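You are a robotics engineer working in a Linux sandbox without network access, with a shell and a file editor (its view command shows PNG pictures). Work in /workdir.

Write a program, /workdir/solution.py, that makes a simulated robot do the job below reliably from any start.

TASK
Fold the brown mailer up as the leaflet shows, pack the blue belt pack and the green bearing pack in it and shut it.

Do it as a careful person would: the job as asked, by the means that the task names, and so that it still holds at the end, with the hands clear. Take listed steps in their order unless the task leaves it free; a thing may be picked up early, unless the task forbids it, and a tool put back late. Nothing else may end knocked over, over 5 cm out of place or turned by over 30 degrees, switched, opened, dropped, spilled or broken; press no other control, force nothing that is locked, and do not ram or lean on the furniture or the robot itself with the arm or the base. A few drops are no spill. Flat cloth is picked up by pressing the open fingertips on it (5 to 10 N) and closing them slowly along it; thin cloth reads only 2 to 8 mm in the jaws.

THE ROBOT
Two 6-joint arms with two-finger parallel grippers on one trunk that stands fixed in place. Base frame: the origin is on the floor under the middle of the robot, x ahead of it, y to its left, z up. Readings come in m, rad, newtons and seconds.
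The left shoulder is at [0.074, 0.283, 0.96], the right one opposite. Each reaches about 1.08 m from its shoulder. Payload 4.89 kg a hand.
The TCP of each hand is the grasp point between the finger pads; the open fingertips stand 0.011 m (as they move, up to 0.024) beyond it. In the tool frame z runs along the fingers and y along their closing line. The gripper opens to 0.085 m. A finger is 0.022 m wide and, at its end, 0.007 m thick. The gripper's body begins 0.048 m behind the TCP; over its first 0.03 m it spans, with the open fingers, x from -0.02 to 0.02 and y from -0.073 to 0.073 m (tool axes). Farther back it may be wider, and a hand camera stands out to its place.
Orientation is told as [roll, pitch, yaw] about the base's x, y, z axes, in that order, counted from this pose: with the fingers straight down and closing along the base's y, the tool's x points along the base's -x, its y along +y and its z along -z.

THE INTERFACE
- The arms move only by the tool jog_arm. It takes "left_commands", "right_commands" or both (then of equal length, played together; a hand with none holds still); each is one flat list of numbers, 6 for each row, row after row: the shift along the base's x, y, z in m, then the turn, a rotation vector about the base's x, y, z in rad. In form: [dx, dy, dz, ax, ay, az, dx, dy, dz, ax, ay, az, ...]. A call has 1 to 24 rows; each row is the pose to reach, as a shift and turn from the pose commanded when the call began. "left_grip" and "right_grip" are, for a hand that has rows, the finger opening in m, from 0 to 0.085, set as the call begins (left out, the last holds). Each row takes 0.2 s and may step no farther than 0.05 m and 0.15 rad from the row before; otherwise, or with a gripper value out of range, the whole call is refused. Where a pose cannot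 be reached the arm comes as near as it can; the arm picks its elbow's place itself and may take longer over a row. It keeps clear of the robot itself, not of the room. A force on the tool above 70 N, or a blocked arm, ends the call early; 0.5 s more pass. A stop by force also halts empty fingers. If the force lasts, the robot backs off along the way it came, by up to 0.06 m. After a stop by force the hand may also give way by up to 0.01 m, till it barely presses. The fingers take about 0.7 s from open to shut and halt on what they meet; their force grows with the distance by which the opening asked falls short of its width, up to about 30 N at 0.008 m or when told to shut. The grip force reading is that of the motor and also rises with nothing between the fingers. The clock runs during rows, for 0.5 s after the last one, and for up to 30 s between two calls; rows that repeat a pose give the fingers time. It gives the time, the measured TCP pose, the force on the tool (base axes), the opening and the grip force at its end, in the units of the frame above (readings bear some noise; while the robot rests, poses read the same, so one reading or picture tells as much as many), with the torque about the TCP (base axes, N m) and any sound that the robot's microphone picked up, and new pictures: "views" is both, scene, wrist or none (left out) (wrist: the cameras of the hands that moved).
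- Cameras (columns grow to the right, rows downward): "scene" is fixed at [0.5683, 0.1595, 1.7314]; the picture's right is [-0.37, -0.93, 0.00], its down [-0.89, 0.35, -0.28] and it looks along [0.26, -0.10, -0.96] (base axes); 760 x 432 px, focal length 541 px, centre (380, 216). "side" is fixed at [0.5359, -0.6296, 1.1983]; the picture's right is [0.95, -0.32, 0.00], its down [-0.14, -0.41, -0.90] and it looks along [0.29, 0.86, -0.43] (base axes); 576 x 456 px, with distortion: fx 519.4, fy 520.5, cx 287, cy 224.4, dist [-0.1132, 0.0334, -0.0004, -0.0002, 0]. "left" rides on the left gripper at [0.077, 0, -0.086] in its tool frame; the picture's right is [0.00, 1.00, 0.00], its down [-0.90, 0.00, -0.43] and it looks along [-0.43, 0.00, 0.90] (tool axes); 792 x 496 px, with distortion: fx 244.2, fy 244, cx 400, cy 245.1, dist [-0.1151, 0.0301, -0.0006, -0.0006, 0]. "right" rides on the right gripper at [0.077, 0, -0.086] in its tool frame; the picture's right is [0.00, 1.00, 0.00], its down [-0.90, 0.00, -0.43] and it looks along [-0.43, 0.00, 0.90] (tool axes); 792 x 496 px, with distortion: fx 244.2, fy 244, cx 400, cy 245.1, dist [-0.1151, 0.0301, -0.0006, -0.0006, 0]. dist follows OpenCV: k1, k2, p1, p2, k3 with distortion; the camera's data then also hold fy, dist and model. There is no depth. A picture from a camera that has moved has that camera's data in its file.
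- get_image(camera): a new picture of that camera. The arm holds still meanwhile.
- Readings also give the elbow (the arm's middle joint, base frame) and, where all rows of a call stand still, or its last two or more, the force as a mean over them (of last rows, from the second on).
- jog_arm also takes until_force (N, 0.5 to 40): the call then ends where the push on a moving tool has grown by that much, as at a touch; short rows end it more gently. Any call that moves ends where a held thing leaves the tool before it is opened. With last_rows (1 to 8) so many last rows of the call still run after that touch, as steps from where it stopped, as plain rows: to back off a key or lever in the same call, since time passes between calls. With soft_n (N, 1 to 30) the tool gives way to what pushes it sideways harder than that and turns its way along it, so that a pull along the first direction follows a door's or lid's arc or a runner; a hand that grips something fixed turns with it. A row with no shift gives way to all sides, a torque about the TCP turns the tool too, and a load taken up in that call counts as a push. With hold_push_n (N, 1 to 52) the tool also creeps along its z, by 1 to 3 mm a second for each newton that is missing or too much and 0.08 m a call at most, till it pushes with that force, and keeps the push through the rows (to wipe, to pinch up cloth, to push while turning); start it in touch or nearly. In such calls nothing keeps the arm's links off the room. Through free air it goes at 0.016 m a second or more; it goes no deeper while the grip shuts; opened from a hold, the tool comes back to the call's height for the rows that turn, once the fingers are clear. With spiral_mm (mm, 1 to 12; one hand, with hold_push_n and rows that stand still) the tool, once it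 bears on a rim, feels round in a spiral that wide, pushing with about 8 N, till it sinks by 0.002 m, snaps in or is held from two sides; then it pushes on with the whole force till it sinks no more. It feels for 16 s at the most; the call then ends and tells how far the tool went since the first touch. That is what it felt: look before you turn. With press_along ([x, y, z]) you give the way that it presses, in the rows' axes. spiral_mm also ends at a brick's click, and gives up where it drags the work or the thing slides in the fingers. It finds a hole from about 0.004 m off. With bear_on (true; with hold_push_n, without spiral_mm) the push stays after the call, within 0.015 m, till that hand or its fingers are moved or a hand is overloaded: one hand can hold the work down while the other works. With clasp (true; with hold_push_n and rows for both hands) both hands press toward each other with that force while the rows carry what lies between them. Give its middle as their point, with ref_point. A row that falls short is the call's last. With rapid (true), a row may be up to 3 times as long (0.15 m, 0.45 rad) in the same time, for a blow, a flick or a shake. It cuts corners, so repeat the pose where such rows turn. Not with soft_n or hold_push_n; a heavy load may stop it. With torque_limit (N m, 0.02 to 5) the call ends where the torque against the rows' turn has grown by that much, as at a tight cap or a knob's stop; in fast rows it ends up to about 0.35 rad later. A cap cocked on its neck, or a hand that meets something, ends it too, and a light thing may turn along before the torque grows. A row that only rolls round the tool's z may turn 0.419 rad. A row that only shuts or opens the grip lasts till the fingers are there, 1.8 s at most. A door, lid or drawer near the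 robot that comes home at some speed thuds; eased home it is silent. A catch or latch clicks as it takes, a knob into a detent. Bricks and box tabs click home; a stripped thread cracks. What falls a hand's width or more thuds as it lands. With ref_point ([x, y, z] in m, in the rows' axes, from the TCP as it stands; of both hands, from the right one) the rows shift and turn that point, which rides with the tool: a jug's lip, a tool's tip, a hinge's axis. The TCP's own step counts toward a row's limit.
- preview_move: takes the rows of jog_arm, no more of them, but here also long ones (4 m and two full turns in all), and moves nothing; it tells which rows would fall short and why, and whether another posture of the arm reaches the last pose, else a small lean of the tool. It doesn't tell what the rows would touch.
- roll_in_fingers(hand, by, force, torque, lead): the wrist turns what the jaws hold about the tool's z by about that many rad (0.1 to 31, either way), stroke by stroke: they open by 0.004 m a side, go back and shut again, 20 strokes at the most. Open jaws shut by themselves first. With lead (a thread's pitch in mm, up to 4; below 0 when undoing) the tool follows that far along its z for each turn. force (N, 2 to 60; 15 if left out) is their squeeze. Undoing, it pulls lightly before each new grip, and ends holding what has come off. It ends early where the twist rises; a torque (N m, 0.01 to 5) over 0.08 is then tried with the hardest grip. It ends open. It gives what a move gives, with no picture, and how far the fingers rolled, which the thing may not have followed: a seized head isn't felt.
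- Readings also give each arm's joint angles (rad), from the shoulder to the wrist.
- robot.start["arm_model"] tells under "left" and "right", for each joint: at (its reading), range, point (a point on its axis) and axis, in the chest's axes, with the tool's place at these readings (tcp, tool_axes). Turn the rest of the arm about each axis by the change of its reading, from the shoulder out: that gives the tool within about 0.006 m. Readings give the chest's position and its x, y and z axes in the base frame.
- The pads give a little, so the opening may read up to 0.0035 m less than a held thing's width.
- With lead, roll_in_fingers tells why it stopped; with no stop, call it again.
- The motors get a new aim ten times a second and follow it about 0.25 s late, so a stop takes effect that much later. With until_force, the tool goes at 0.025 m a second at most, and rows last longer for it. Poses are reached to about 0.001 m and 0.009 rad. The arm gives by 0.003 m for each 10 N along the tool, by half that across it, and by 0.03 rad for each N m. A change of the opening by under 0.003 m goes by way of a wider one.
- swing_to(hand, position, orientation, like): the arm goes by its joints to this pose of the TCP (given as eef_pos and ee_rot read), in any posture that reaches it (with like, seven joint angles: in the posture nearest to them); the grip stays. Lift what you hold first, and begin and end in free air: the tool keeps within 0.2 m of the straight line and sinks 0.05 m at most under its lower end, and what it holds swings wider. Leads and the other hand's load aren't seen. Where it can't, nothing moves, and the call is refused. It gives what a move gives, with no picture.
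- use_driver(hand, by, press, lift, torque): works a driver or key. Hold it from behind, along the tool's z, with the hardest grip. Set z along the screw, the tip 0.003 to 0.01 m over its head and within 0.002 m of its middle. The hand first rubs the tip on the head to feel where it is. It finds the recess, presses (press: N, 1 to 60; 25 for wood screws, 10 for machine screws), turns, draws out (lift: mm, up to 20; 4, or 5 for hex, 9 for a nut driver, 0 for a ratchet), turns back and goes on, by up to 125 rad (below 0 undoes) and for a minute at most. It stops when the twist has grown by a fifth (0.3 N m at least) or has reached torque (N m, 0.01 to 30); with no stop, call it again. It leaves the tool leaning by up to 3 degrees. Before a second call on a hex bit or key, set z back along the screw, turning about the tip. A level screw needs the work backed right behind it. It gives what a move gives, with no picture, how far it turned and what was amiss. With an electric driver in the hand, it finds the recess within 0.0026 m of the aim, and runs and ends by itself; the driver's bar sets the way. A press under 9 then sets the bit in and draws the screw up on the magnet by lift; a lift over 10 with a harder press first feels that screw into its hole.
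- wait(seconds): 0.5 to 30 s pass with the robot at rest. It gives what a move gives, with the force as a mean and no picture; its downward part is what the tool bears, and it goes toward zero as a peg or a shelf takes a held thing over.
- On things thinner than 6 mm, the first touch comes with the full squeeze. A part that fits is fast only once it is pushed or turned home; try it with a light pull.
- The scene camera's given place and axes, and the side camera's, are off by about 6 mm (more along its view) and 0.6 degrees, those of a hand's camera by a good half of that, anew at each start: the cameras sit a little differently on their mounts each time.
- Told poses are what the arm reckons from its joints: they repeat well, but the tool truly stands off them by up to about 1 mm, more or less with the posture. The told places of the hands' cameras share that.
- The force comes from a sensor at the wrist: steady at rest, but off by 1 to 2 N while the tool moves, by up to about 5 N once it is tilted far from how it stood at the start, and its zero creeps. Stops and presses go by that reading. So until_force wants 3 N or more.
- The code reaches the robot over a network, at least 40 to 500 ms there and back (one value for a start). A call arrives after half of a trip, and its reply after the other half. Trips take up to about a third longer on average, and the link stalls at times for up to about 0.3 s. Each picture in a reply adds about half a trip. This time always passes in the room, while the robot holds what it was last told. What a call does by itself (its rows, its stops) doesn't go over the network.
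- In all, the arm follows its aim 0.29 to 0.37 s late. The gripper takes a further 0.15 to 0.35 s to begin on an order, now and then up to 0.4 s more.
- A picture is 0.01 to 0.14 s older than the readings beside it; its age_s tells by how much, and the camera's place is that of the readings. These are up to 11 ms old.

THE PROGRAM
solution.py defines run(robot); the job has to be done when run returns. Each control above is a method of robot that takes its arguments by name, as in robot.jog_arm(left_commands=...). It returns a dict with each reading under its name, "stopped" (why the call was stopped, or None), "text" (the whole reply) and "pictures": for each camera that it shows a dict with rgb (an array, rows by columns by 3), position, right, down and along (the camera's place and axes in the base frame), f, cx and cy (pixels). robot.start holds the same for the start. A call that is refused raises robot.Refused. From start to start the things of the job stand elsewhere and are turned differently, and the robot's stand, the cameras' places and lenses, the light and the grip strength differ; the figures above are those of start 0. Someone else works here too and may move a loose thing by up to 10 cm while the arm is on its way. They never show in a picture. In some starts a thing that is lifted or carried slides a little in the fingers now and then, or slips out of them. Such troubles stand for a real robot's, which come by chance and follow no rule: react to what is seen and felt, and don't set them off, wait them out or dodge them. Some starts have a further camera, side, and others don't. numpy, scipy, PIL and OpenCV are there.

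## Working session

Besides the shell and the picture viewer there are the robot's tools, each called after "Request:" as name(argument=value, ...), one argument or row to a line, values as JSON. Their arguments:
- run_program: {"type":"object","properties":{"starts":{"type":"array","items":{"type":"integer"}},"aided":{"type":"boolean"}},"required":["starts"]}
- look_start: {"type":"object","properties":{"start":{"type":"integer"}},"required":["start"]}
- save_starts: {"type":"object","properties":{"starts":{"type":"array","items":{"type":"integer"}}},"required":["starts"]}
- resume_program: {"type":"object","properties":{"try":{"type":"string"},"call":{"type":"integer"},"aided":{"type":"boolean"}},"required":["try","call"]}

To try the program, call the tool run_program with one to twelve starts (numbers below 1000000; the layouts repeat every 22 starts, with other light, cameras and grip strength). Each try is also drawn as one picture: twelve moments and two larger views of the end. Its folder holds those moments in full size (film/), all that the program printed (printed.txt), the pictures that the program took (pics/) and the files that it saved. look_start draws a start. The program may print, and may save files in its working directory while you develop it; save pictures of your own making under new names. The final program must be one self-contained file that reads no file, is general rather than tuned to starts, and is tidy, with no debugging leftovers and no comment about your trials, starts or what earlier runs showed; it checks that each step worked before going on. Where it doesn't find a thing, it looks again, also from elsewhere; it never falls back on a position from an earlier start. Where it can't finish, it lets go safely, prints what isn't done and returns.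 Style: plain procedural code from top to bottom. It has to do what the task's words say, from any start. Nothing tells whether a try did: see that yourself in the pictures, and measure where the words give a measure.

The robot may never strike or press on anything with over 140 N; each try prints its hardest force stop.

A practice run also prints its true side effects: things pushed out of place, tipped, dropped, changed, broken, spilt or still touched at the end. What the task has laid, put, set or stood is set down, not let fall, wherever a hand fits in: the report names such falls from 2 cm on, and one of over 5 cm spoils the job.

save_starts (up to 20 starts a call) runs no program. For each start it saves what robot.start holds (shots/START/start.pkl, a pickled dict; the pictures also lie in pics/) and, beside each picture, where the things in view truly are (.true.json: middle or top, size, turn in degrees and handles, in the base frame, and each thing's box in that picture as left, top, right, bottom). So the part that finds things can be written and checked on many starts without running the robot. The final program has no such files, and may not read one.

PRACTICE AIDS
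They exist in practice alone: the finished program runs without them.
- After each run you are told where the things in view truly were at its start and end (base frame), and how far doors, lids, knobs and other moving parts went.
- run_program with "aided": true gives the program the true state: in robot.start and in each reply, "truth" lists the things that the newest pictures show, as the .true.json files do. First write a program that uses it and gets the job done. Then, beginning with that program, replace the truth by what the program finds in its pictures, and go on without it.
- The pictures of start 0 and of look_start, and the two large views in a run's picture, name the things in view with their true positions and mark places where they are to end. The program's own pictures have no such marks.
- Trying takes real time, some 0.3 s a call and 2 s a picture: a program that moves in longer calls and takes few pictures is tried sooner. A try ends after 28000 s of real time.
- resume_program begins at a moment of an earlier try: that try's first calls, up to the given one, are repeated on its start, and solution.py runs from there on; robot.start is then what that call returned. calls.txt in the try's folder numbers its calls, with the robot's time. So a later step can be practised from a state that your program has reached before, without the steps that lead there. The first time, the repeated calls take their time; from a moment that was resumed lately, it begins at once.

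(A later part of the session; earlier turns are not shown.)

```bash
cd /workdir && sed -n 1,380p n/d_steps.py
```

```text
# ---------------------------------------------------------------- finding the blank

def find_blank():
    """Find the flat blank roughly, with any camera, from higher up if need be."""
    for attempt in range(3):
        for camera in ('scene',) + HANDS:
            shot, = take(camera)
            q = spot_blank(shot)
            if q is None or not learn_card(shot, q):
                continue
            q, agree, _ = fit_mailer([shot], q, {'x': 20, 'y': 20, 'yaw': 10, 'z': 20}, (16, 10, 6, 4, 3))
            if agree > 0.7:
                S['mailer'] = q
                return shot
        both(lambda h: (vec(450 + 100 * attempt, -SIDE[h] * (450 - 250 * attempt), 1080), DOWN))
    raise GiveUp('the flat mailer was not found')


def calibrate(shots, height_slack):
    """Find how the hand cameras sit on their mounts, and with that where the blank lies."""
    slack = {(h, i): 3 if i < 3 else 0.35 for h in HANDS for i in range(6)}
    guess = {**S['mailer'], **dict.fromkeys(slack, 0.0)}
    return fit_mailer(shots, guess, {**slack, 'x': 20, 'y': 20, 'yaw': 3, 'z': height_slack})[:2]


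def survey():
    """Look at the blank from several sides; find the table's edge and the packs."""
    for _ in range(3):
        first, shots = find_blank(), []
        q = S['mailer']
        for swing in (55, -55):
            both(lambda h: (vec(q['x'] - 70, q['y'] - SIDE[h] * 150, q['z'] + 195), rz(SIDE[h] * swing) @ DOWN), 0)
            shots += take(*HANDS)
        for shot in shots:
            learn_card(shot, q)
        S['mailer'], agree = calibrate(shots, 20)
        edge = find_edge(shots, S['mailer'])
        if agree > 0.7 and edge:
            break
    else:
        raise GiveUp('the mailer and the edge of its table could not be made out')
    S['survey'], S['edge'] = (shots, S['mailer']), edge
    for name in PACKS:
        S[name] = find_pack(shots + [first], S['mailer'], name, to_base((0, 100, 0)), 450)


def overhang():
    """How far the middle of the base lies behind the table's edge, and how far it is turned from it."""
    yaw, point = S['edge']
    return (to_base((0, 0, 0))[:2] - point) @ vec(-sin(yaw), cos(yaw)), wrap(S['mailer']['yaw'] - yaw)


def corner(h, end, gap, z):
    """A shut finger in the corner behind (end 1) or before (end -1) a side panel of the flat blank."""
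    pose = lambda tilt, z: tip((SIDE[h] * (148 + gap), end * (56 + gap), z), lean(tilt, -90), offset=(11 * end, 0, 0))
    tilt = next((t for t in range(10, 40, 3) if reach_to_spare(h, pose(t, 110)) > 20), 40)
    return pose(tilt if end > 0 else 0, z)


def reach_corners(end):
    """Bring the fingers down just over two corners, following the blank if it is moved meanwhile."""
    low = False
    for _ in range(8):
        before = S['mailer']
        both(lambda h: corner(h, end, 5, 14 if low else 110), 0)
        look()
        still = np.hypot(S['mailer']['x'] - before['x'], S['mailer']['y'] - before['y']) < (5 if low else 12)
        if low and still:
            return
        if low:
            both(lambda h: here(h, (0, 0, 96)))
            look()
        low = still
    raise GiveUp('the mailer does not lie still')


def feel_table():
    """Touch the table beside the blank, and correct the cameras by its true height."""
    for _ in range(3):
        reach_corners(1)
        heights = []
        for h in HANDS:
            go(h, corner(h, 1, 5, -12), until_force=3, pause=0)
            p, R = measured(h)
            heights.append((p + R @ vec(11, 0, tip_depth(0)))[2] + 0.4)
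        if abs(heights[0] - heights[1]) < 1.8:
            break
    else:
        raise GiveUp('the fingers did not get down beside the mailer')
    now = S['mailer']
    shots, surveyed = S.pop('survey')
    S['mailer'] = {**surveyed, 'z': np.mean(heights)}
    q, _ = calibrate(shots, 0.01)
    S['edge'] = find_edge(shots, q) or S['edge']
    S['mailer'] = {**q, **{k: now[k] + q[k] - surveyed[k] for k in ('x', 'y', 'yaw')}}


def drag_blank(end):
    """With the fingers in two corners, bring the blank square to the table's edge, its front wall over it."""
    start = S['mailer']
    yaw, point = S['edge']
    along, inward = vec(cos(yaw), sin(yaw)), vec(-sin(yaw), cos(yaw))
    offset = np.clip(to_base((0, 0, 0))[:2] @ along, -150, -100)
    goal = offset * along + (point @ inward + INSET) * inward
    change = {'x': goal[0] - start['x'], 'y': goal[1] - start['y'], 'yaw': wrap(yaw - start['yaw'])}
    paths = {h: [] for h in HANDS}
    for t in np.linspace(0, 1, 8):
        S['mailer'] = {**start, **{k: start[k] + t * d for k, d in change.items()}}
        for h in HANDS:
            paths[h].append(corner(h, end, 0, 0.2))
    move(paths, step=12)
    both(lambda h: [corner(h, end, 3, 2), corner(h, end, 3, 100)])
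    look()


def bring_to_edge():
    """Have the blank lie with its front over the table's edge, where a finger can get under it."""
    for _ in range(4):
        inset, skew = overhang()
        if abs(inset - INSET) < 4 and abs(skew) < 2:
            return
        end = 1 if inset + 2.6 * abs(skew) > INSET + 2 else -1
        if tip_of('left')[2] > 10:
            reach_corners(end)
            both(lambda h: corner(h, end, 5, 0.2), until_force=8)
        drag_blank(end)
    raise GiveUp("the mailer could not be brought to the table's edge")


# ---------------------------------------------------------------- walls and ears

def raise_back_wall():
    """Tip the blank over the table's edge, slip a finger under the lid and swing the back wall up."""
    under = lean(63, 180, 0)
    holder = lambda x, y, z: tip((x, y, z), lean(52, -90), 60, (11, 0, 0))

    def arc(a):
        swing, gap = 20 * np.clip((a - 30) / 60, 0, 1), np.interp(a, [10, 60, 140], [12, 9, 10])
        point = (-72, 56.5 + 118 * cos(a) + gap * sin(a), 1.5 + 118 * sin(a) - gap * cos(a))
        return tip(point, lean(63, 180 - swing, -swing))

    move({'left': tip((-175, 175, 67), under), 'right': holder(0, -100, 25)}, {'right': 60}, pause=0)
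    go('right', holder(0, -100, -24), step=8)
    go('left', [tip((-150, 175, 42), under), tip((-72, 175, 14), under)], step=20, pause=0)
    go('right', holder(0, -100, 10), step=8, pause=0)
    go('right', [holder(0, -100, 55), holder(-10, -8, 55), holder(-10, -8, 20)], pause=0)
    bear_down('right', 28)
    go('left', [arc(a) for a in range(20, 131, 10)])
    go('left', [arc(a) for a in (135, 140, 143, 146)], pause=2)
    away = tip((-190, 135, 100), lean(63, 160, -20))
    go('left', [arc(a) for a in range(130, 49, -10)] + [away, home('left')])
    ease_off('right', 64)
    go('right', [holder(-10, -8, 50), holder(0, -130, 80), holder(150, -150, 100)])


def base_holder(h, x, y, z):
    return tip((SIDE[h] * x, y, z), lean(), 40)


def hold_base(h):
    go(h, [base_holder(h, *p) for p in ((200, 5, 130), (32, 5, 110), (32, 17, 50), (32, 17, 14))], 40)
    bear_down(h, 25)


def free_base(h):
    ease_off(h, 44)
    go(h, [base_holder(h, 32, 10, 50), base_holder(h, 32, 5, 110), home(h)], 0)


def raise_front_wall():
    """From under the overhang, swing the front wall up and well past upright, so that it stays."""
    finger = lambda x, y, z: tip((x, y, z), lean(45, -90))

    def arc(a):
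        r, gap = np.interp(a, [0, 90], [50, 42]), np.interp(a, [0, 45, 90, 135, 180], [15, 13, 9, 2, 9])
        return finger(62, -56.5 - r * cos(a) - gap * sin(a), 1.5 + r * sin(a) - gap * cos(a))

    go('right', [finger(150, -150, 100), finger(62, -150, 40), finger(62, -150, -22), finger(62, -112, -22)], 0)
    go('right', [arc(a) for a in range(10, 161, 10)])
    go('right', [arc(a) for a in range(165, 186, 5)], until_force=12, pause=0)
    away = [finger(62, -120, 60), finger(90, -120, 110), tip((190, -30, 130), lean(20, 0))]
    go('right', [arc(a) for a in range(165, 59, -15)] + away)


def fold_ear(h, wall):
    """Push an ear round its crease until it nearly lies on its wall; it springs back to square."""
    s, end, tilt = SIDE[h], (1 if wall == 'back' else -1), S['mailer'][wall]
    up, inward, out = vec(0, end * cos(tilt), sin(tilt)), vec(0, -end * sin(tilt), cos(tilt)), vec(s, 0, 0)
    crease = vec(s * 90, end * 56.5, 1.5) + 24 * up

    def point(a, gap=10):
        return crease + 36 * (cos(a) * out + sin(a) * inward) + gap * (sin(a) * out - cos(a) * inward)

    def hand(a):
        pitch = np.interp(a, [30, 120], [-end * (95 - tilt), 12 * (end > 0)])
        return rx(pitch) @ lean(np.interp(a, [30, 110], [45, 25]), outward(h))

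    behind = point(0, 28)
    go(h, [tip((s * 180, behind[1], 110), hand(0)), tip((s * 175, behind[1], 50), hand(0)), tip(behind, hand(0))], 0)
    go(h, [tip(point(a), hand(a)) for a in np.linspace(0, 160, 12)])
    away = [tip((s * 150, end * 45, 45), hand(60)), tip((s * 180, end * 45, 110), hand(60))]
    go(h, [tip(point(a), hand(a)) for a in np.linspace(145, 60, 6)] + away)


def bend_wing(h):
    """Give a wing of the lid a first bend, so that the hand gets past it to the back ear."""
    finger = lambda x, before: tip(on_panel('lid', (SIDE[h] * x, 180, before)), lean(50, outward(h)))
    go(h, [finger(175, 50), finger(165, -22), finger(113, -22), finger(113, 70), finger(180, 70)], 0, step=30)


def fold_ears(h):
    fold(lambda: fold_ear(h, 'front'), [h], f'the {h} front ear', **{h + ' front ear': 83})
    if S['mailer'][h + ' wing'] < 12:
        bend_wing(h)
    fold(lambda: fold_ear(h, 'back'), [h], f'the {h} back ear', **{h + ' back ear': 83, h + ' wing': 47})


def lift_side(h):
    """From under the overhang, crease a side panel so that it stands off the table."""
    s = SIDE[h]
    finger = lambda x, y, z: tip((s * x, y, z), lean(50, -90))

    def arc(a):
        gap = np.interp(a, [0, 90], [13, 8])
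        return finger(93.3 + 95 * cos(a) + gap * sin(a), np.interp(a, [0, 15], [-46, -40]),
                      1.5 + 95 * sin(a) - gap * cos(a))

    go(h, [finger(190, -90, 100), finger(188, -80, -25), finger(188, -47, -25)], 0)
    go(h, [arc(a) for a in range(0, 81, 10)])
    away = [shifted(arc(20), (0, -45, 0)), shifted(arc(20), (s * 40, -45, 90)), tip((s * 220, -20, 135), lean(15, -90))]
    go(h, [arc(a) for a in range(70, 19, -10)] + away)


def right_walls(h):
    """Push the long walls back up, which the folding of their ears has bent outward."""
    for end in (1, -1):
        finger = lambda x, y, z: tip((SIDE[h] * x, end * y, z), rx(-end * 20) @ lean(45, outward(h)))
        go(h, [finger(180, 100, 110), finger(150, 100, 50), finger(76, 100, 42)], 0, pause=0)
        go(h, finger(76, 66, 42), step=12)
        go(h, [finger(76, 100, 42), finger(150, 100, 50), finger(180, 100, 110)], pause=0)
    go(h, home(h))


# ---------------------------------------------------------------- rolling the sides

def hold_ears(h):
    """Pinch the tips of two ears and draw them down, which sets both long walls upright."""
    jaws = lambda x, y, z: tip((SIDE[h] * x, y, z), lean(35, -90))
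    for y in (11.5, 14.5, 8.5, 11.5):
        go(h, [jaws(150, -40, 120), jaws(94, -20, 80), jaws(93, y, 27)], 26)
        go(h, jaws(91, y, 27), 0, pause=3)
        go(h, jaws(91, y - 1, 0), step=5, until_force=36)
        _, y, z = tip_of(h)
        go(h, jaws(91, y - 1, z - 1), step=4)
        if z < 14 and opening_of(h) > 1.5:
            S['mailer'] = {**S['mailer'], 'front': 90.0, 'back': 88.0}
            look(OTHER[h])
            if min(S['mailer']['front'], S['mailer']['back']) > 82:
                return
        free_ears(h)
        S['mailer'] = {**S['mailer'], 'front': 80.0, 'back': 72.0}
        look()
    raise GiveUp('the long walls could not be set upright')


def free_ears(h):
    go(h, [here(h, (0, 0, 2)), here(h, (0, -25, 60)), here(h, (SIDE[h] * 70, -40, 110)), home(h)], 24)


def lean_lid_back(h):
    """Bend the lid back, out of the way of the inner walls and the packs."""
    s, R = SIDE[h], lean(30, -90)
    arc = lambda a: tip((s * 30, 56.5 + 80 * sin(a) - 6 * cos(a), 59.5 + 80 * cos(a) + 6 * sin(a)), R)
    go(h, [tip((s * 150, 0, 170), R), tip((s * 30, 0, 150), R), arc(-10)] + [arc(a) for a in range(0, 101, 10)], 0)
    go(h, [arc(a) for a in range(95, 9, -15)] + [tip((s * 150, 0, 170), R), home(h)])


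def inner_wall_point(bend, r):
    """A point r along the inner wall when that is bent so far from the outer wall, and the wall's normal."""
    top = min(0.62 * bend, 45 + 0.25 * bend)
    crease = vec(93.3 - 6.8 * sin(top), 59.5 + 6.8 * cos(top))
    return crease + r * vec(-sin(bend), cos(bend)), vec(cos(bend), sin(bend))


def wrap_side(h):
    """One open finger raises a side and rolls its inner wall over; then the jaws close on both walls."""
    s = SIDE[h]
    hand = lambda tilt: lean(tilt, outward(h)) @ ry(-15)
    finger = lambda x, z, tilt=48: tip((s * x, -4, z), hand(tilt), 59, (0, s * 32.5, -1))
    path = [finger(93.3 + 99 * cos(a) + 4.5 * sin(a), 1.5 + 99 * sin(a) - 4.5 * cos(a)) for a in range(40, 91, 10)]
    for bend in range(10, 91, 10):
        point, normal = inner_wall_point(bend, np.interp(bend, [20, 50, 80, 90], [32, 22, 22, 30]))
        path.append(finger(*(point + 4.5 * normal), np.interp(bend, [60, 90], [48, 42])))
    go(h, [finger(245, 120), finger(235, 62), finger(200, 62)], 59)
    go(h, path)
    for bend in (100, 120, 135, 150, 165):
        point, normal = inner_wall_point(bend, np.interp(bend, [120, 150], [36, 48]))
        inner, outer = point + 1.5 * normal, vec(95.3, np.interp(bend, [120, 150], [24, 11]))
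        span, middle = outer - inner, (outer + inner) / 2
        width = np.linalg.norm(span)
        pose = tip((s * middle[0], -4, middle[1]), hand(np.degrees(np.arctan2(-span[1], span[0]))), width)
        go(h, pose, pause=0)
        if np.linalg.norm(S['reply'][h + '_force']) > 25:
            raise GiveUp(f'the {h} inner wall is caught on its way down')
        go(h, pose, width, pause=2)
    go(h, tip((s * 89.5, -4, 15), hand(0)), 0, step=3, pause=3)
    if not 6 < opening_of(h) < 14:
        raise GiveUp(f'the {h} side did not roll over')


def latch_side(h, ear_hand=None):
    """With the jaws still round the roll, press it down with the palm until its tabs click home."""
    jaws = lambda y, z, tilt: tip((SIDE[h] * 89.5, y, z), lean(tilt, -90))
    set_grip(h, 13)
    go(h, [jaws(12, 27, 30), jaws(34, 34, 48)], step=8)
    go(h, jaws(34, 14, 48), until_force=8, pause=0)
    set_grip(h, 7)
    press(h, 25)
    if ear_hand:
        set_grip(ear_hand, 24)
    for attempt in range(4):
        if attempt:
            press(h, 12, 13)
            press(h, 6, 0)
            press(h, 6, 7.5)
        press(h, 45 if attempt < 2 else 52, pause=8)
        if S['clicks']:
            press(h, 8, 0)
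            return
    raise GiveUp(f'the tabs of the {h} side did not click home')


def roll_side(h, ear_hand=None):
    S['clicks'] = 0
    wrap_side(h)
    latch_side(h, ear_hand)
    square = ('outer', 'top', 'inner', 'front ear', 'back ear')
    S['mailer'] = {**S['mailer'], **{f'{h} {name}': 90.0 for name in square}, 'front': 88.0, 'back': 86.0}


def release_roll(h):
    ease_off(h, 34, (0, -6, 14))
    go(h, [here(h, (0, -35, 50)), here(h, (SIDE[h] * 90, -45, 105)), home(h)])


def slide_onto_table():
    """Slide the box, by its left roll, fully onto the table and midway between the packs."""
    sides = [to_mailer(S[name][1])[0] for name in PACKS if S[name]]
    middle = np.mean(sides) if len(sides) == 2 else 0
    place = to_base((0, 0, 0)) @ frame()[0][:, 0]
    by = vec(np.clip(place + np.clip(middle, -60, 60), -165, -80) - place, 68 - overhang()[0], 0)
    go('left', here('left', by), step=15, hold_push_n=2, press_along=[0, 0, -1])
    S['mailer'] = {**S['mailer'], **dict(zip('xy', to_base(by)))}
    release_roll('left')


# ---------------------------------------------------------------- packing

def seek_pack(name):
    """Where a pack lies now: looked for where it was, then all round, then from elsewhere."""
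    views = [(0, 135), (120, 170), (-40, 220)]
    for attempt, (y, z) in enumerate(views):
        if attempt:
            both(lambda h: tip((SIDE[h] * 230, y, z), lean(25, -90)))
        shots = take(*HANDS)
        found = S[name] and find_pack(shots, S['mailer'], name, S[name][1], 190)
        found = found or find_pack(shots + take('scene'), S['mailer'], name, to_base((0, 120, 0)), 450)
        if found:
            S[name] = found
            if attempt:
                both(home)
            return
    raise GiveUp(f'the {name} pack was not found')


def pack_place(name):
    """Middle of a pack and the azimuth of its length, in the mailer's frame."""
    _, place, yaw = S[name]
    return to_mailer(place) * [1, 1, 0], wrap(yaw - S['mailer']['yaw'], 180)
```

```bash
cd /workdir && sed -n 380,730p n/d_steps.py
```

```text
    return to_mailer(place) * [1, 1, 0], wrap(yaw - S['mailer']['yaw'], 180)


def in_box(name):
    x, y, _ = pack_place(name)[0]
    return abs(x) < 85 and abs(y) < 55


def grip_pose(grip, middle, azimuth, height):
    """The hand's pose on a pack that lies so, with the pack's underside at this height."""
    camera = azimuth + grip['camera']
    R = rz(camera) @ rx(grip['roll']) @ lean(grip['tilt'], 0, 0)
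    low = 3.5 + 11 * sin(grip['tilt']) + grip['width'] / 2 * sin(abs(grip['roll']))
    return tip(middle + rz(camera) @ vec(grip['shift'], 0, height + low), R, grip['width'])


def choose_grip(name):
    """The plainest grip on a pack that an arm can reach and that keeps the hand off the mailer."""
    middle, azimuth = pack_place(name)
    length, width = PACKS[name]
    floor = 3 if in_box(name) else 0
    choices = []
    for h in HANDS:
        for camera in (-180, -90, 0, 90, -270):
            across = camera % 180 == 0
            if not -205 < azimuth + camera < 25 or not across and length > 80:
                continue
            for tilt in (0, 15, 25, 33, 41):
                for roll in (0, -7, 7, -13, 13) if across else (0,):
                    for shift in (0, length / 2 - 14) if across else (0,):
                        grip = {'hand': h, 'camera': camera, 'tilt': tilt, 'roll': roll, 'shift': shift,
                                'width': width if across else length, 'floor': floor, 'azimuth': azimuth}
                        grip['final'] = across == (name == 'blue') and not (roll or shift or tilt)
                        pose = grip_pose(grip, middle, azimuth, floor)
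                        if reach_to_spare(h, pose) > 12:
                            cost = tilt + 3 * abs(roll) + shift / 3 + 30 * (not grip['final'])
                            choices.append((cost + 100 * (SIDE[h] * middle[0] < -60) - SIDE[h] * middle[0] / 99, grip))
    for _, grip in sorted(choices, key=lambda c: c[0]):
        if clearance(grip_pose(grip, middle, azimuth, floor), min(85, grip['width'] + 22)) > 3:
            return grip
    return None


def held_place(name, grip):
    """Like pack_place, but with the azimuth counted from the end that the grip was chosen for."""
    middle, azimuth = pack_place(name)
    return middle, grip['azimuth'] + wrap(azimuth - grip['azimuth'], 180)


def over_pack(grip, name, back):
    p, R = grip_pose(grip, *held_place(name, grip), grip['floor'])
    return p - back * R[:, 2], R


def spot_from_above(name, h, span):
    """Look at a pack from the hand over it. True if it lies about where it was thought to."""
    _, place, yaw = S[name]
    S[name] = find_pack(take(h), S['mailer'], name, place, span)
    return S[name] and np.linalg.norm(S[name][1] - place) < 25 and abs(wrap(S[name][2] - yaw, 180)) < 12


def pick_up(name):
    """Come down on a pack, looking at it on the way, and grip it. Gives the grip, or None for a new try."""
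    grip = choose_grip(name)
    if grip is None:
        raise GiveUp(f'the {name} pack lies where no hand can take it')
    h, wide = grip['hand'], min(85, grip['width'] + 22)
    back = next((d for d in (110, 85, 60) if reach_to_spare(h, over_pack(grip, name, d)) > 5), 40)
    hover = over_pack(grip, name, back)
    x, y, _ = to_mailer(hover[0])
    way = [] if in_box(name) else [(to_base((SIDE[h] * max(abs(x), 230), min(y, 120), 150)), hover[1])]
    go(h, way + [hover], 85)
    if spot_from_above(name, h, 170):
        go(h, over_pack(grip, name, 32), wide)
        if spot_from_above(name, h, 130):
            if go(h, [over_pack(grip, name, d) for d in (20, 0)], until_force=9):
                set_grip(h, 0)
                if holding(grip):
                    return grip
        go(h, [here(h), hover], wide)
    go(h, way + [home(h)], 85)
    return None


def holding(grip):
    return -6 < opening_of(grip['hand']) - grip['width'] < 3


def carry(name, grip):
    """Set the pack down in the box or, if the grip does not allow that, beside it for a new grip."""
    h, s = grip['hand'], SIDE[grip['hand']]
    middle, azimuth = held_place(name, grip)
    squared = -90 - grip['camera'] if name == 'green' and grip['final'] else 0
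    if not grip['final']:
        squared = azimuth if abs(azimuth) < 30 else wrap(np.clip(azimuth + grip['camera'], -170, -10) - grip['camera'])
    elif name == 'blue':
        squared = (0 if azimuth + grip['camera'] > -90 else -180) - grip['camera']
    at = lambda x, y, z, a=squared: grip_pose(grip, vec(x, y, 0), a, z)
    spot = (0, 0 if name == 'blue' else -19, 3) if grip['final'] else (s * 225, 25, 0)
    if in_box(name):
        path = [at(*middle[:2], 20, azimuth)] + ([] if grip['final'] else [at(0, 0, 75), at(*spot[:2], 75)])
    else:
        wide = s * max(s * middle[0], 225)
        path = [at(*middle[:2], 10, azimuth), at(wide, min(middle[1], 200), 10, azimuth), at(s * 225, 25, 10)]
        if grip['final']:
            path += [at(s * 185, spot[1], 10), at(s * 175, spot[1], 75), at(*spot[:2], 75)]
    for leg in (path, [at(*spot[:2], spot[2] + 12)]):
        if not go(h, leg, carrying=True) or not holding(grip):
            break
    else:
        go(h, at(*spot[:2], spot[2] - 3), until_force=4, pause=0, carrying=True)
    S[name] = (0, to_base((*tip_of(h)[:2], 16)), S['mailer']['yaw'] + squared)
    go(h, here(h, (0, 0, 0.5)), min(85, grip['width'] + 8), pause=3)
    go(h, [here(h, (0, 0, max(0, 120 - tip_of(h)[2]))), home(h)])


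def push_blue_back():
    """Make room for the green pack before the blue one."""
    x, y, _ = pack_place('blue')[0]
    finger = lambda y, z: tip((np.clip(x, -25, 25), y, z), lean())
    start = max(y - 40, -41)
    go('left', [finger(-20, 120), finger(start, 70), finger(start, 30)], 0)
    if go('left', finger(start, 9), until_force=6, pause=0):
        go('left', finger(-6, 9), step=12)
    go('left', [here('left', (0, -6, 1)), finger(-16, 110), home('left')])


def lies_right(name):
    (x, y, _), azimuth = pack_place(name)
    length, width = PACKS[name]
    half_x = (length * cos(azimuth) + width * abs(sin(azimuth))) / 2
    half_y = (length * abs(sin(azimuth)) + width * cos(azimuth)) / 2
    return abs(x) + half_x < 78 and (y - half_y > 2 if name == 'blue' else y - half_y > -48 and y + half_y < 12)


def stow(name):
    for _ in range(10):
        if S[name] is None:
            seek_pack(name)
        (x, y, _), azimuth = pack_place(name)
        if in_box(name) and lies_right(name):
            return
        if name == 'blue' and abs(x) < 22 and -6 < y < 55 and abs(azimuth) < 12:
            push_blue_back()
        else:
            grip = pick_up(name)
            if grip is None:
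                continue
            carry(name, grip)
        look()
        seek_pack(name)
    raise GiveUp(f'the {name} pack could not be laid in the box')


# ---------------------------------------------------------------- shutting

def on_lid(angle, along, before=0, x=0):
    """A point so far along the lid and before its inner face; the angle counts from upright."""
    return vec(x, 56.5 - along * sin(angle) - before * cos(angle), 59.5 + along * cos(angle) - before * sin(angle))


def lid_angle():
    return S['mailer']['back'] + S['mailer']['lid'] - 90


def hold_box(y):
    """The right hand holds the box down by its right roll."""
    finger = lambda x, z: tip((x, y, z), lean(20, 0, 0), offset=(-11, 0, 0))
    go('right', [finger(150, 120), finger(88, 85), finger(88, 70)], 0)
    bear_down('right', 18)


def free_box():
    ease_off('right')
    go('right', [here('right', (60, 0, 50)), home('right')])


def on_flap(lid, tilt, along):
    """The left jaws on the flap, their tips so far along it from its crease."""
    return tip(on_lid(lid, 109.5) + along * vec(0, -sin(tilt), cos(tilt)), rx(tilt) @ lean(camera=-180))


def take_lid():
    """Raise the lid with open jaws astride its flap, and pinch it."""
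    def astride(lid, tilt, depth, gap=0):
        point = on_lid(lid, 161) - depth * vec(0, -sin(tilt), cos(tilt)) - (28.5 - gap) * vec(0, cos(tilt), sin(tilt))
        return tip(point, rx(tilt) @ lean(camera=-180), 60)

    start = min(lid_angle(), -10)
    tilt = lambda lid: np.interp(lid, [-50, -10], [15, 0])
    approach = [astride(start, tilt(start), depth, 14) for depth in (-40, -25, 20)]
    go('left', [shifted(approach[0], (-120, -60, 10))] + approach[1:], 60)
    go('left', [astride(a, tilt(a), np.interp(a, [-45, -5], [20, 44])) for a in np.linspace(start, 0, 7)])
    go('left', on_flap(0, 0, -12), 24, step=12)
    set_grip('left', 0)
    if not 1.5 < opening_of('left') < 7:
        raise GiveUp('the lid was not caught')


def crease_wings():
    """While the left hand holds the lid, the right one wipes each wing flat; it springs back to square."""
    ease_off('right')
    go('right', [here('right', (50, -20, 40)), tip((150, -40, 135), lean(65, -90))], pause=0)
    for s in (1, -1):
        finger = lambda x, before: tip(on_lid(0, 74, before, s * x), lean(65, -90), offset=(-11, 0, 0))
        go('right', [finger(145, 75), finger(145, 7)], pause=0)
        go('right', [finger(*p) for p in ((135, 8), (125, 16), (112, 28), (90, 34), (70, 34), (56, 26), (50, 16))], step=10)
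        go('right', finger(48, 3), until_force=5, pause=0)
        go('right', [finger(50, 25), finger(56, 45), finger(56, 75)], step=15, pause=0)
    go('right', [tip((150, -40, 135), lean(65, -90)), home('right')])


def crease_flap():
    """Bend the flap far over, then bring the lid forward so that it stays near upright."""
    set_grip('left', 12)
    go('left', on_flap(0, 0, 4), pause=0)
    set_grip('left', 0)
    go('left', [on_flap(a, np.interp(a, [-62, 0], [58, 0]), 4) for a in range(-8, -63, -6)])
    go('left', [on_flap(a, np.interp(a, [-56, 0, 16], [58, 62, 70]), 4) for a in range(-56, 17, 8)])
    go('left', [on_flap(a, 64, 4) for a in (6, -4)], pause=0)
    set_grip('left', 40)
    go('left', [on_flap(-4, 64, 80), tip((-110, -60, 220), rx(30) @ lean(camera=-180)), home('left')])


def shut_lid():
    """One open finger brings the lid down while the other turns the flap in behind the front wall."""
    R = lean(camera=-180)
    rear = lambda y, z: tip((-20, y - 35, z), R, 70)
    behind = lambda lid, below: rear(*on_lid(lid, 109.5 - below, -1.5)[1:])
    start = lid_angle()
    _, y, z = on_lid(start, 109.5)
    go('left', [tip((-170, 30, 225), R), rear(y + 14, max(z + 52, 200)), rear(y + 14, z - 22)], 85)
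    go('left', [behind(a, 22) for a in np.linspace(start, 58, 8)], 78)
    go('left', here('left'), 70, pause=2)
    go('left', [behind(58, 50), behind(58, 76)], step=8)
    go('left', [behind(*p) for p in ((62, 76), (66, 74), (72, 70), (76, 58), (82, 52), (88, 50))], step=4)
    go('left', rear(-2, 50), until_force=14, pause=0)
    go('left', [rear(-2, 130), tip((-170, -10, 200), R), home('left')])


# ---------------------------------------------------------------- the job

def fold_walls():
    fold(raise_back_wall, ['left'], 'the back wall', back=72, left_wing=18)
    hold_base('left')
    fold(raise_front_wall, ['right'], 'the front wall', front=80)


def fold_all_ears():
    fold_ears('right')
    free_base('left')
    look()
    hold_base('right')
    fold_ears('left')


def prepare_sides():
    fold(lambda: lift_side('left'), ['left'], 'the left side', left_outer=35)
    right_walls('left')
    free_base('right')
    look(front=80, back=72)
    hold_ears('right')
    fold(lambda: lean_lid_back('left'), ['left'], 'the lid', lid=-52)


def roll_left():
    roll_side('left', 'right')
    free_ears('right')
    look('right')


def roll_right():
    fold(lambda: lift_side('right'), ['right'], 'the right side', right_outer=35)
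    roll_side('right')
    release_roll('right')
    slide_onto_table()
    look()


def pack_both():
    for name in PACKS:
        stow(name)


def crease_lid():
    hold_box(-42)
    take_lid()
    crease_wings()
    hold_box(-30)
    crease_flap()
    free_box()
    S['mailer'] = {**S['mailer'], 'back': 90.0, 'lid': -5.0, 'flap': 58.0, 'left wing': 90.0, 'right wing': 90.0}
    look()


def is_shut():
    """Whether the lid is down, with neither its wings nor its flap left outside."""
    if not look(lid=90, flap=90) or lid_angle() < 85:
        return False
    for name in ('left wing', 'right wing', 'flap'):
        if best_angle(S['shots'], S['mailer'], name, range(-60, 31, 15)) < 60:
            raise GiveUp(f"the lid's {name} is outside")
    return True


def shut():
    for _ in range(3):
        hold_box(-15)
        shut_lid()
        free_box()
        if is_shut():
            return
    raise GiveUp('the lid would not stay shut')


def let_go():
    """Open the hands and take them up and away."""
    for h in HANDS:
        try:
            S['aim'][h] = measured(h)
            go(h, (S['aim'][h][0] + vec(0, 0, 2), S['aim'][h][1]), min(85, opening_of(h) + 20), pause=3)
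            p, R = measured(h)
            S['aim'][h] = p, R
            go(h, [(p - 50 * R[:, 2], R), (p - 50 * R[:, 2] + vec(-20, 0, 70), R)], until_force=15)
        except (GiveUp, S['robot'].Refused):
            print(f'The {h} hand could not be drawn back.')


def run(robot):
    S.update(robot=robot, reply=robot.start, clicks=0)
    S['aim'] = {h: measured(h) for h in HANDS}
    try:
        survey()
        feel_table()
        bring_to_edge()
        fold_walls()
        fold_all_ears()
        prepare_sides()
        roll_left()
        roll_right()
        pack_both()
        crease_lid()
        shut()
        print('The mailer is folded, packed and shut.')
    except (GiveUp, robot.Refused) as trouble:
        let_go()
        print(f'Not done, the mailer is not packed and shut: {trouble}.')
```

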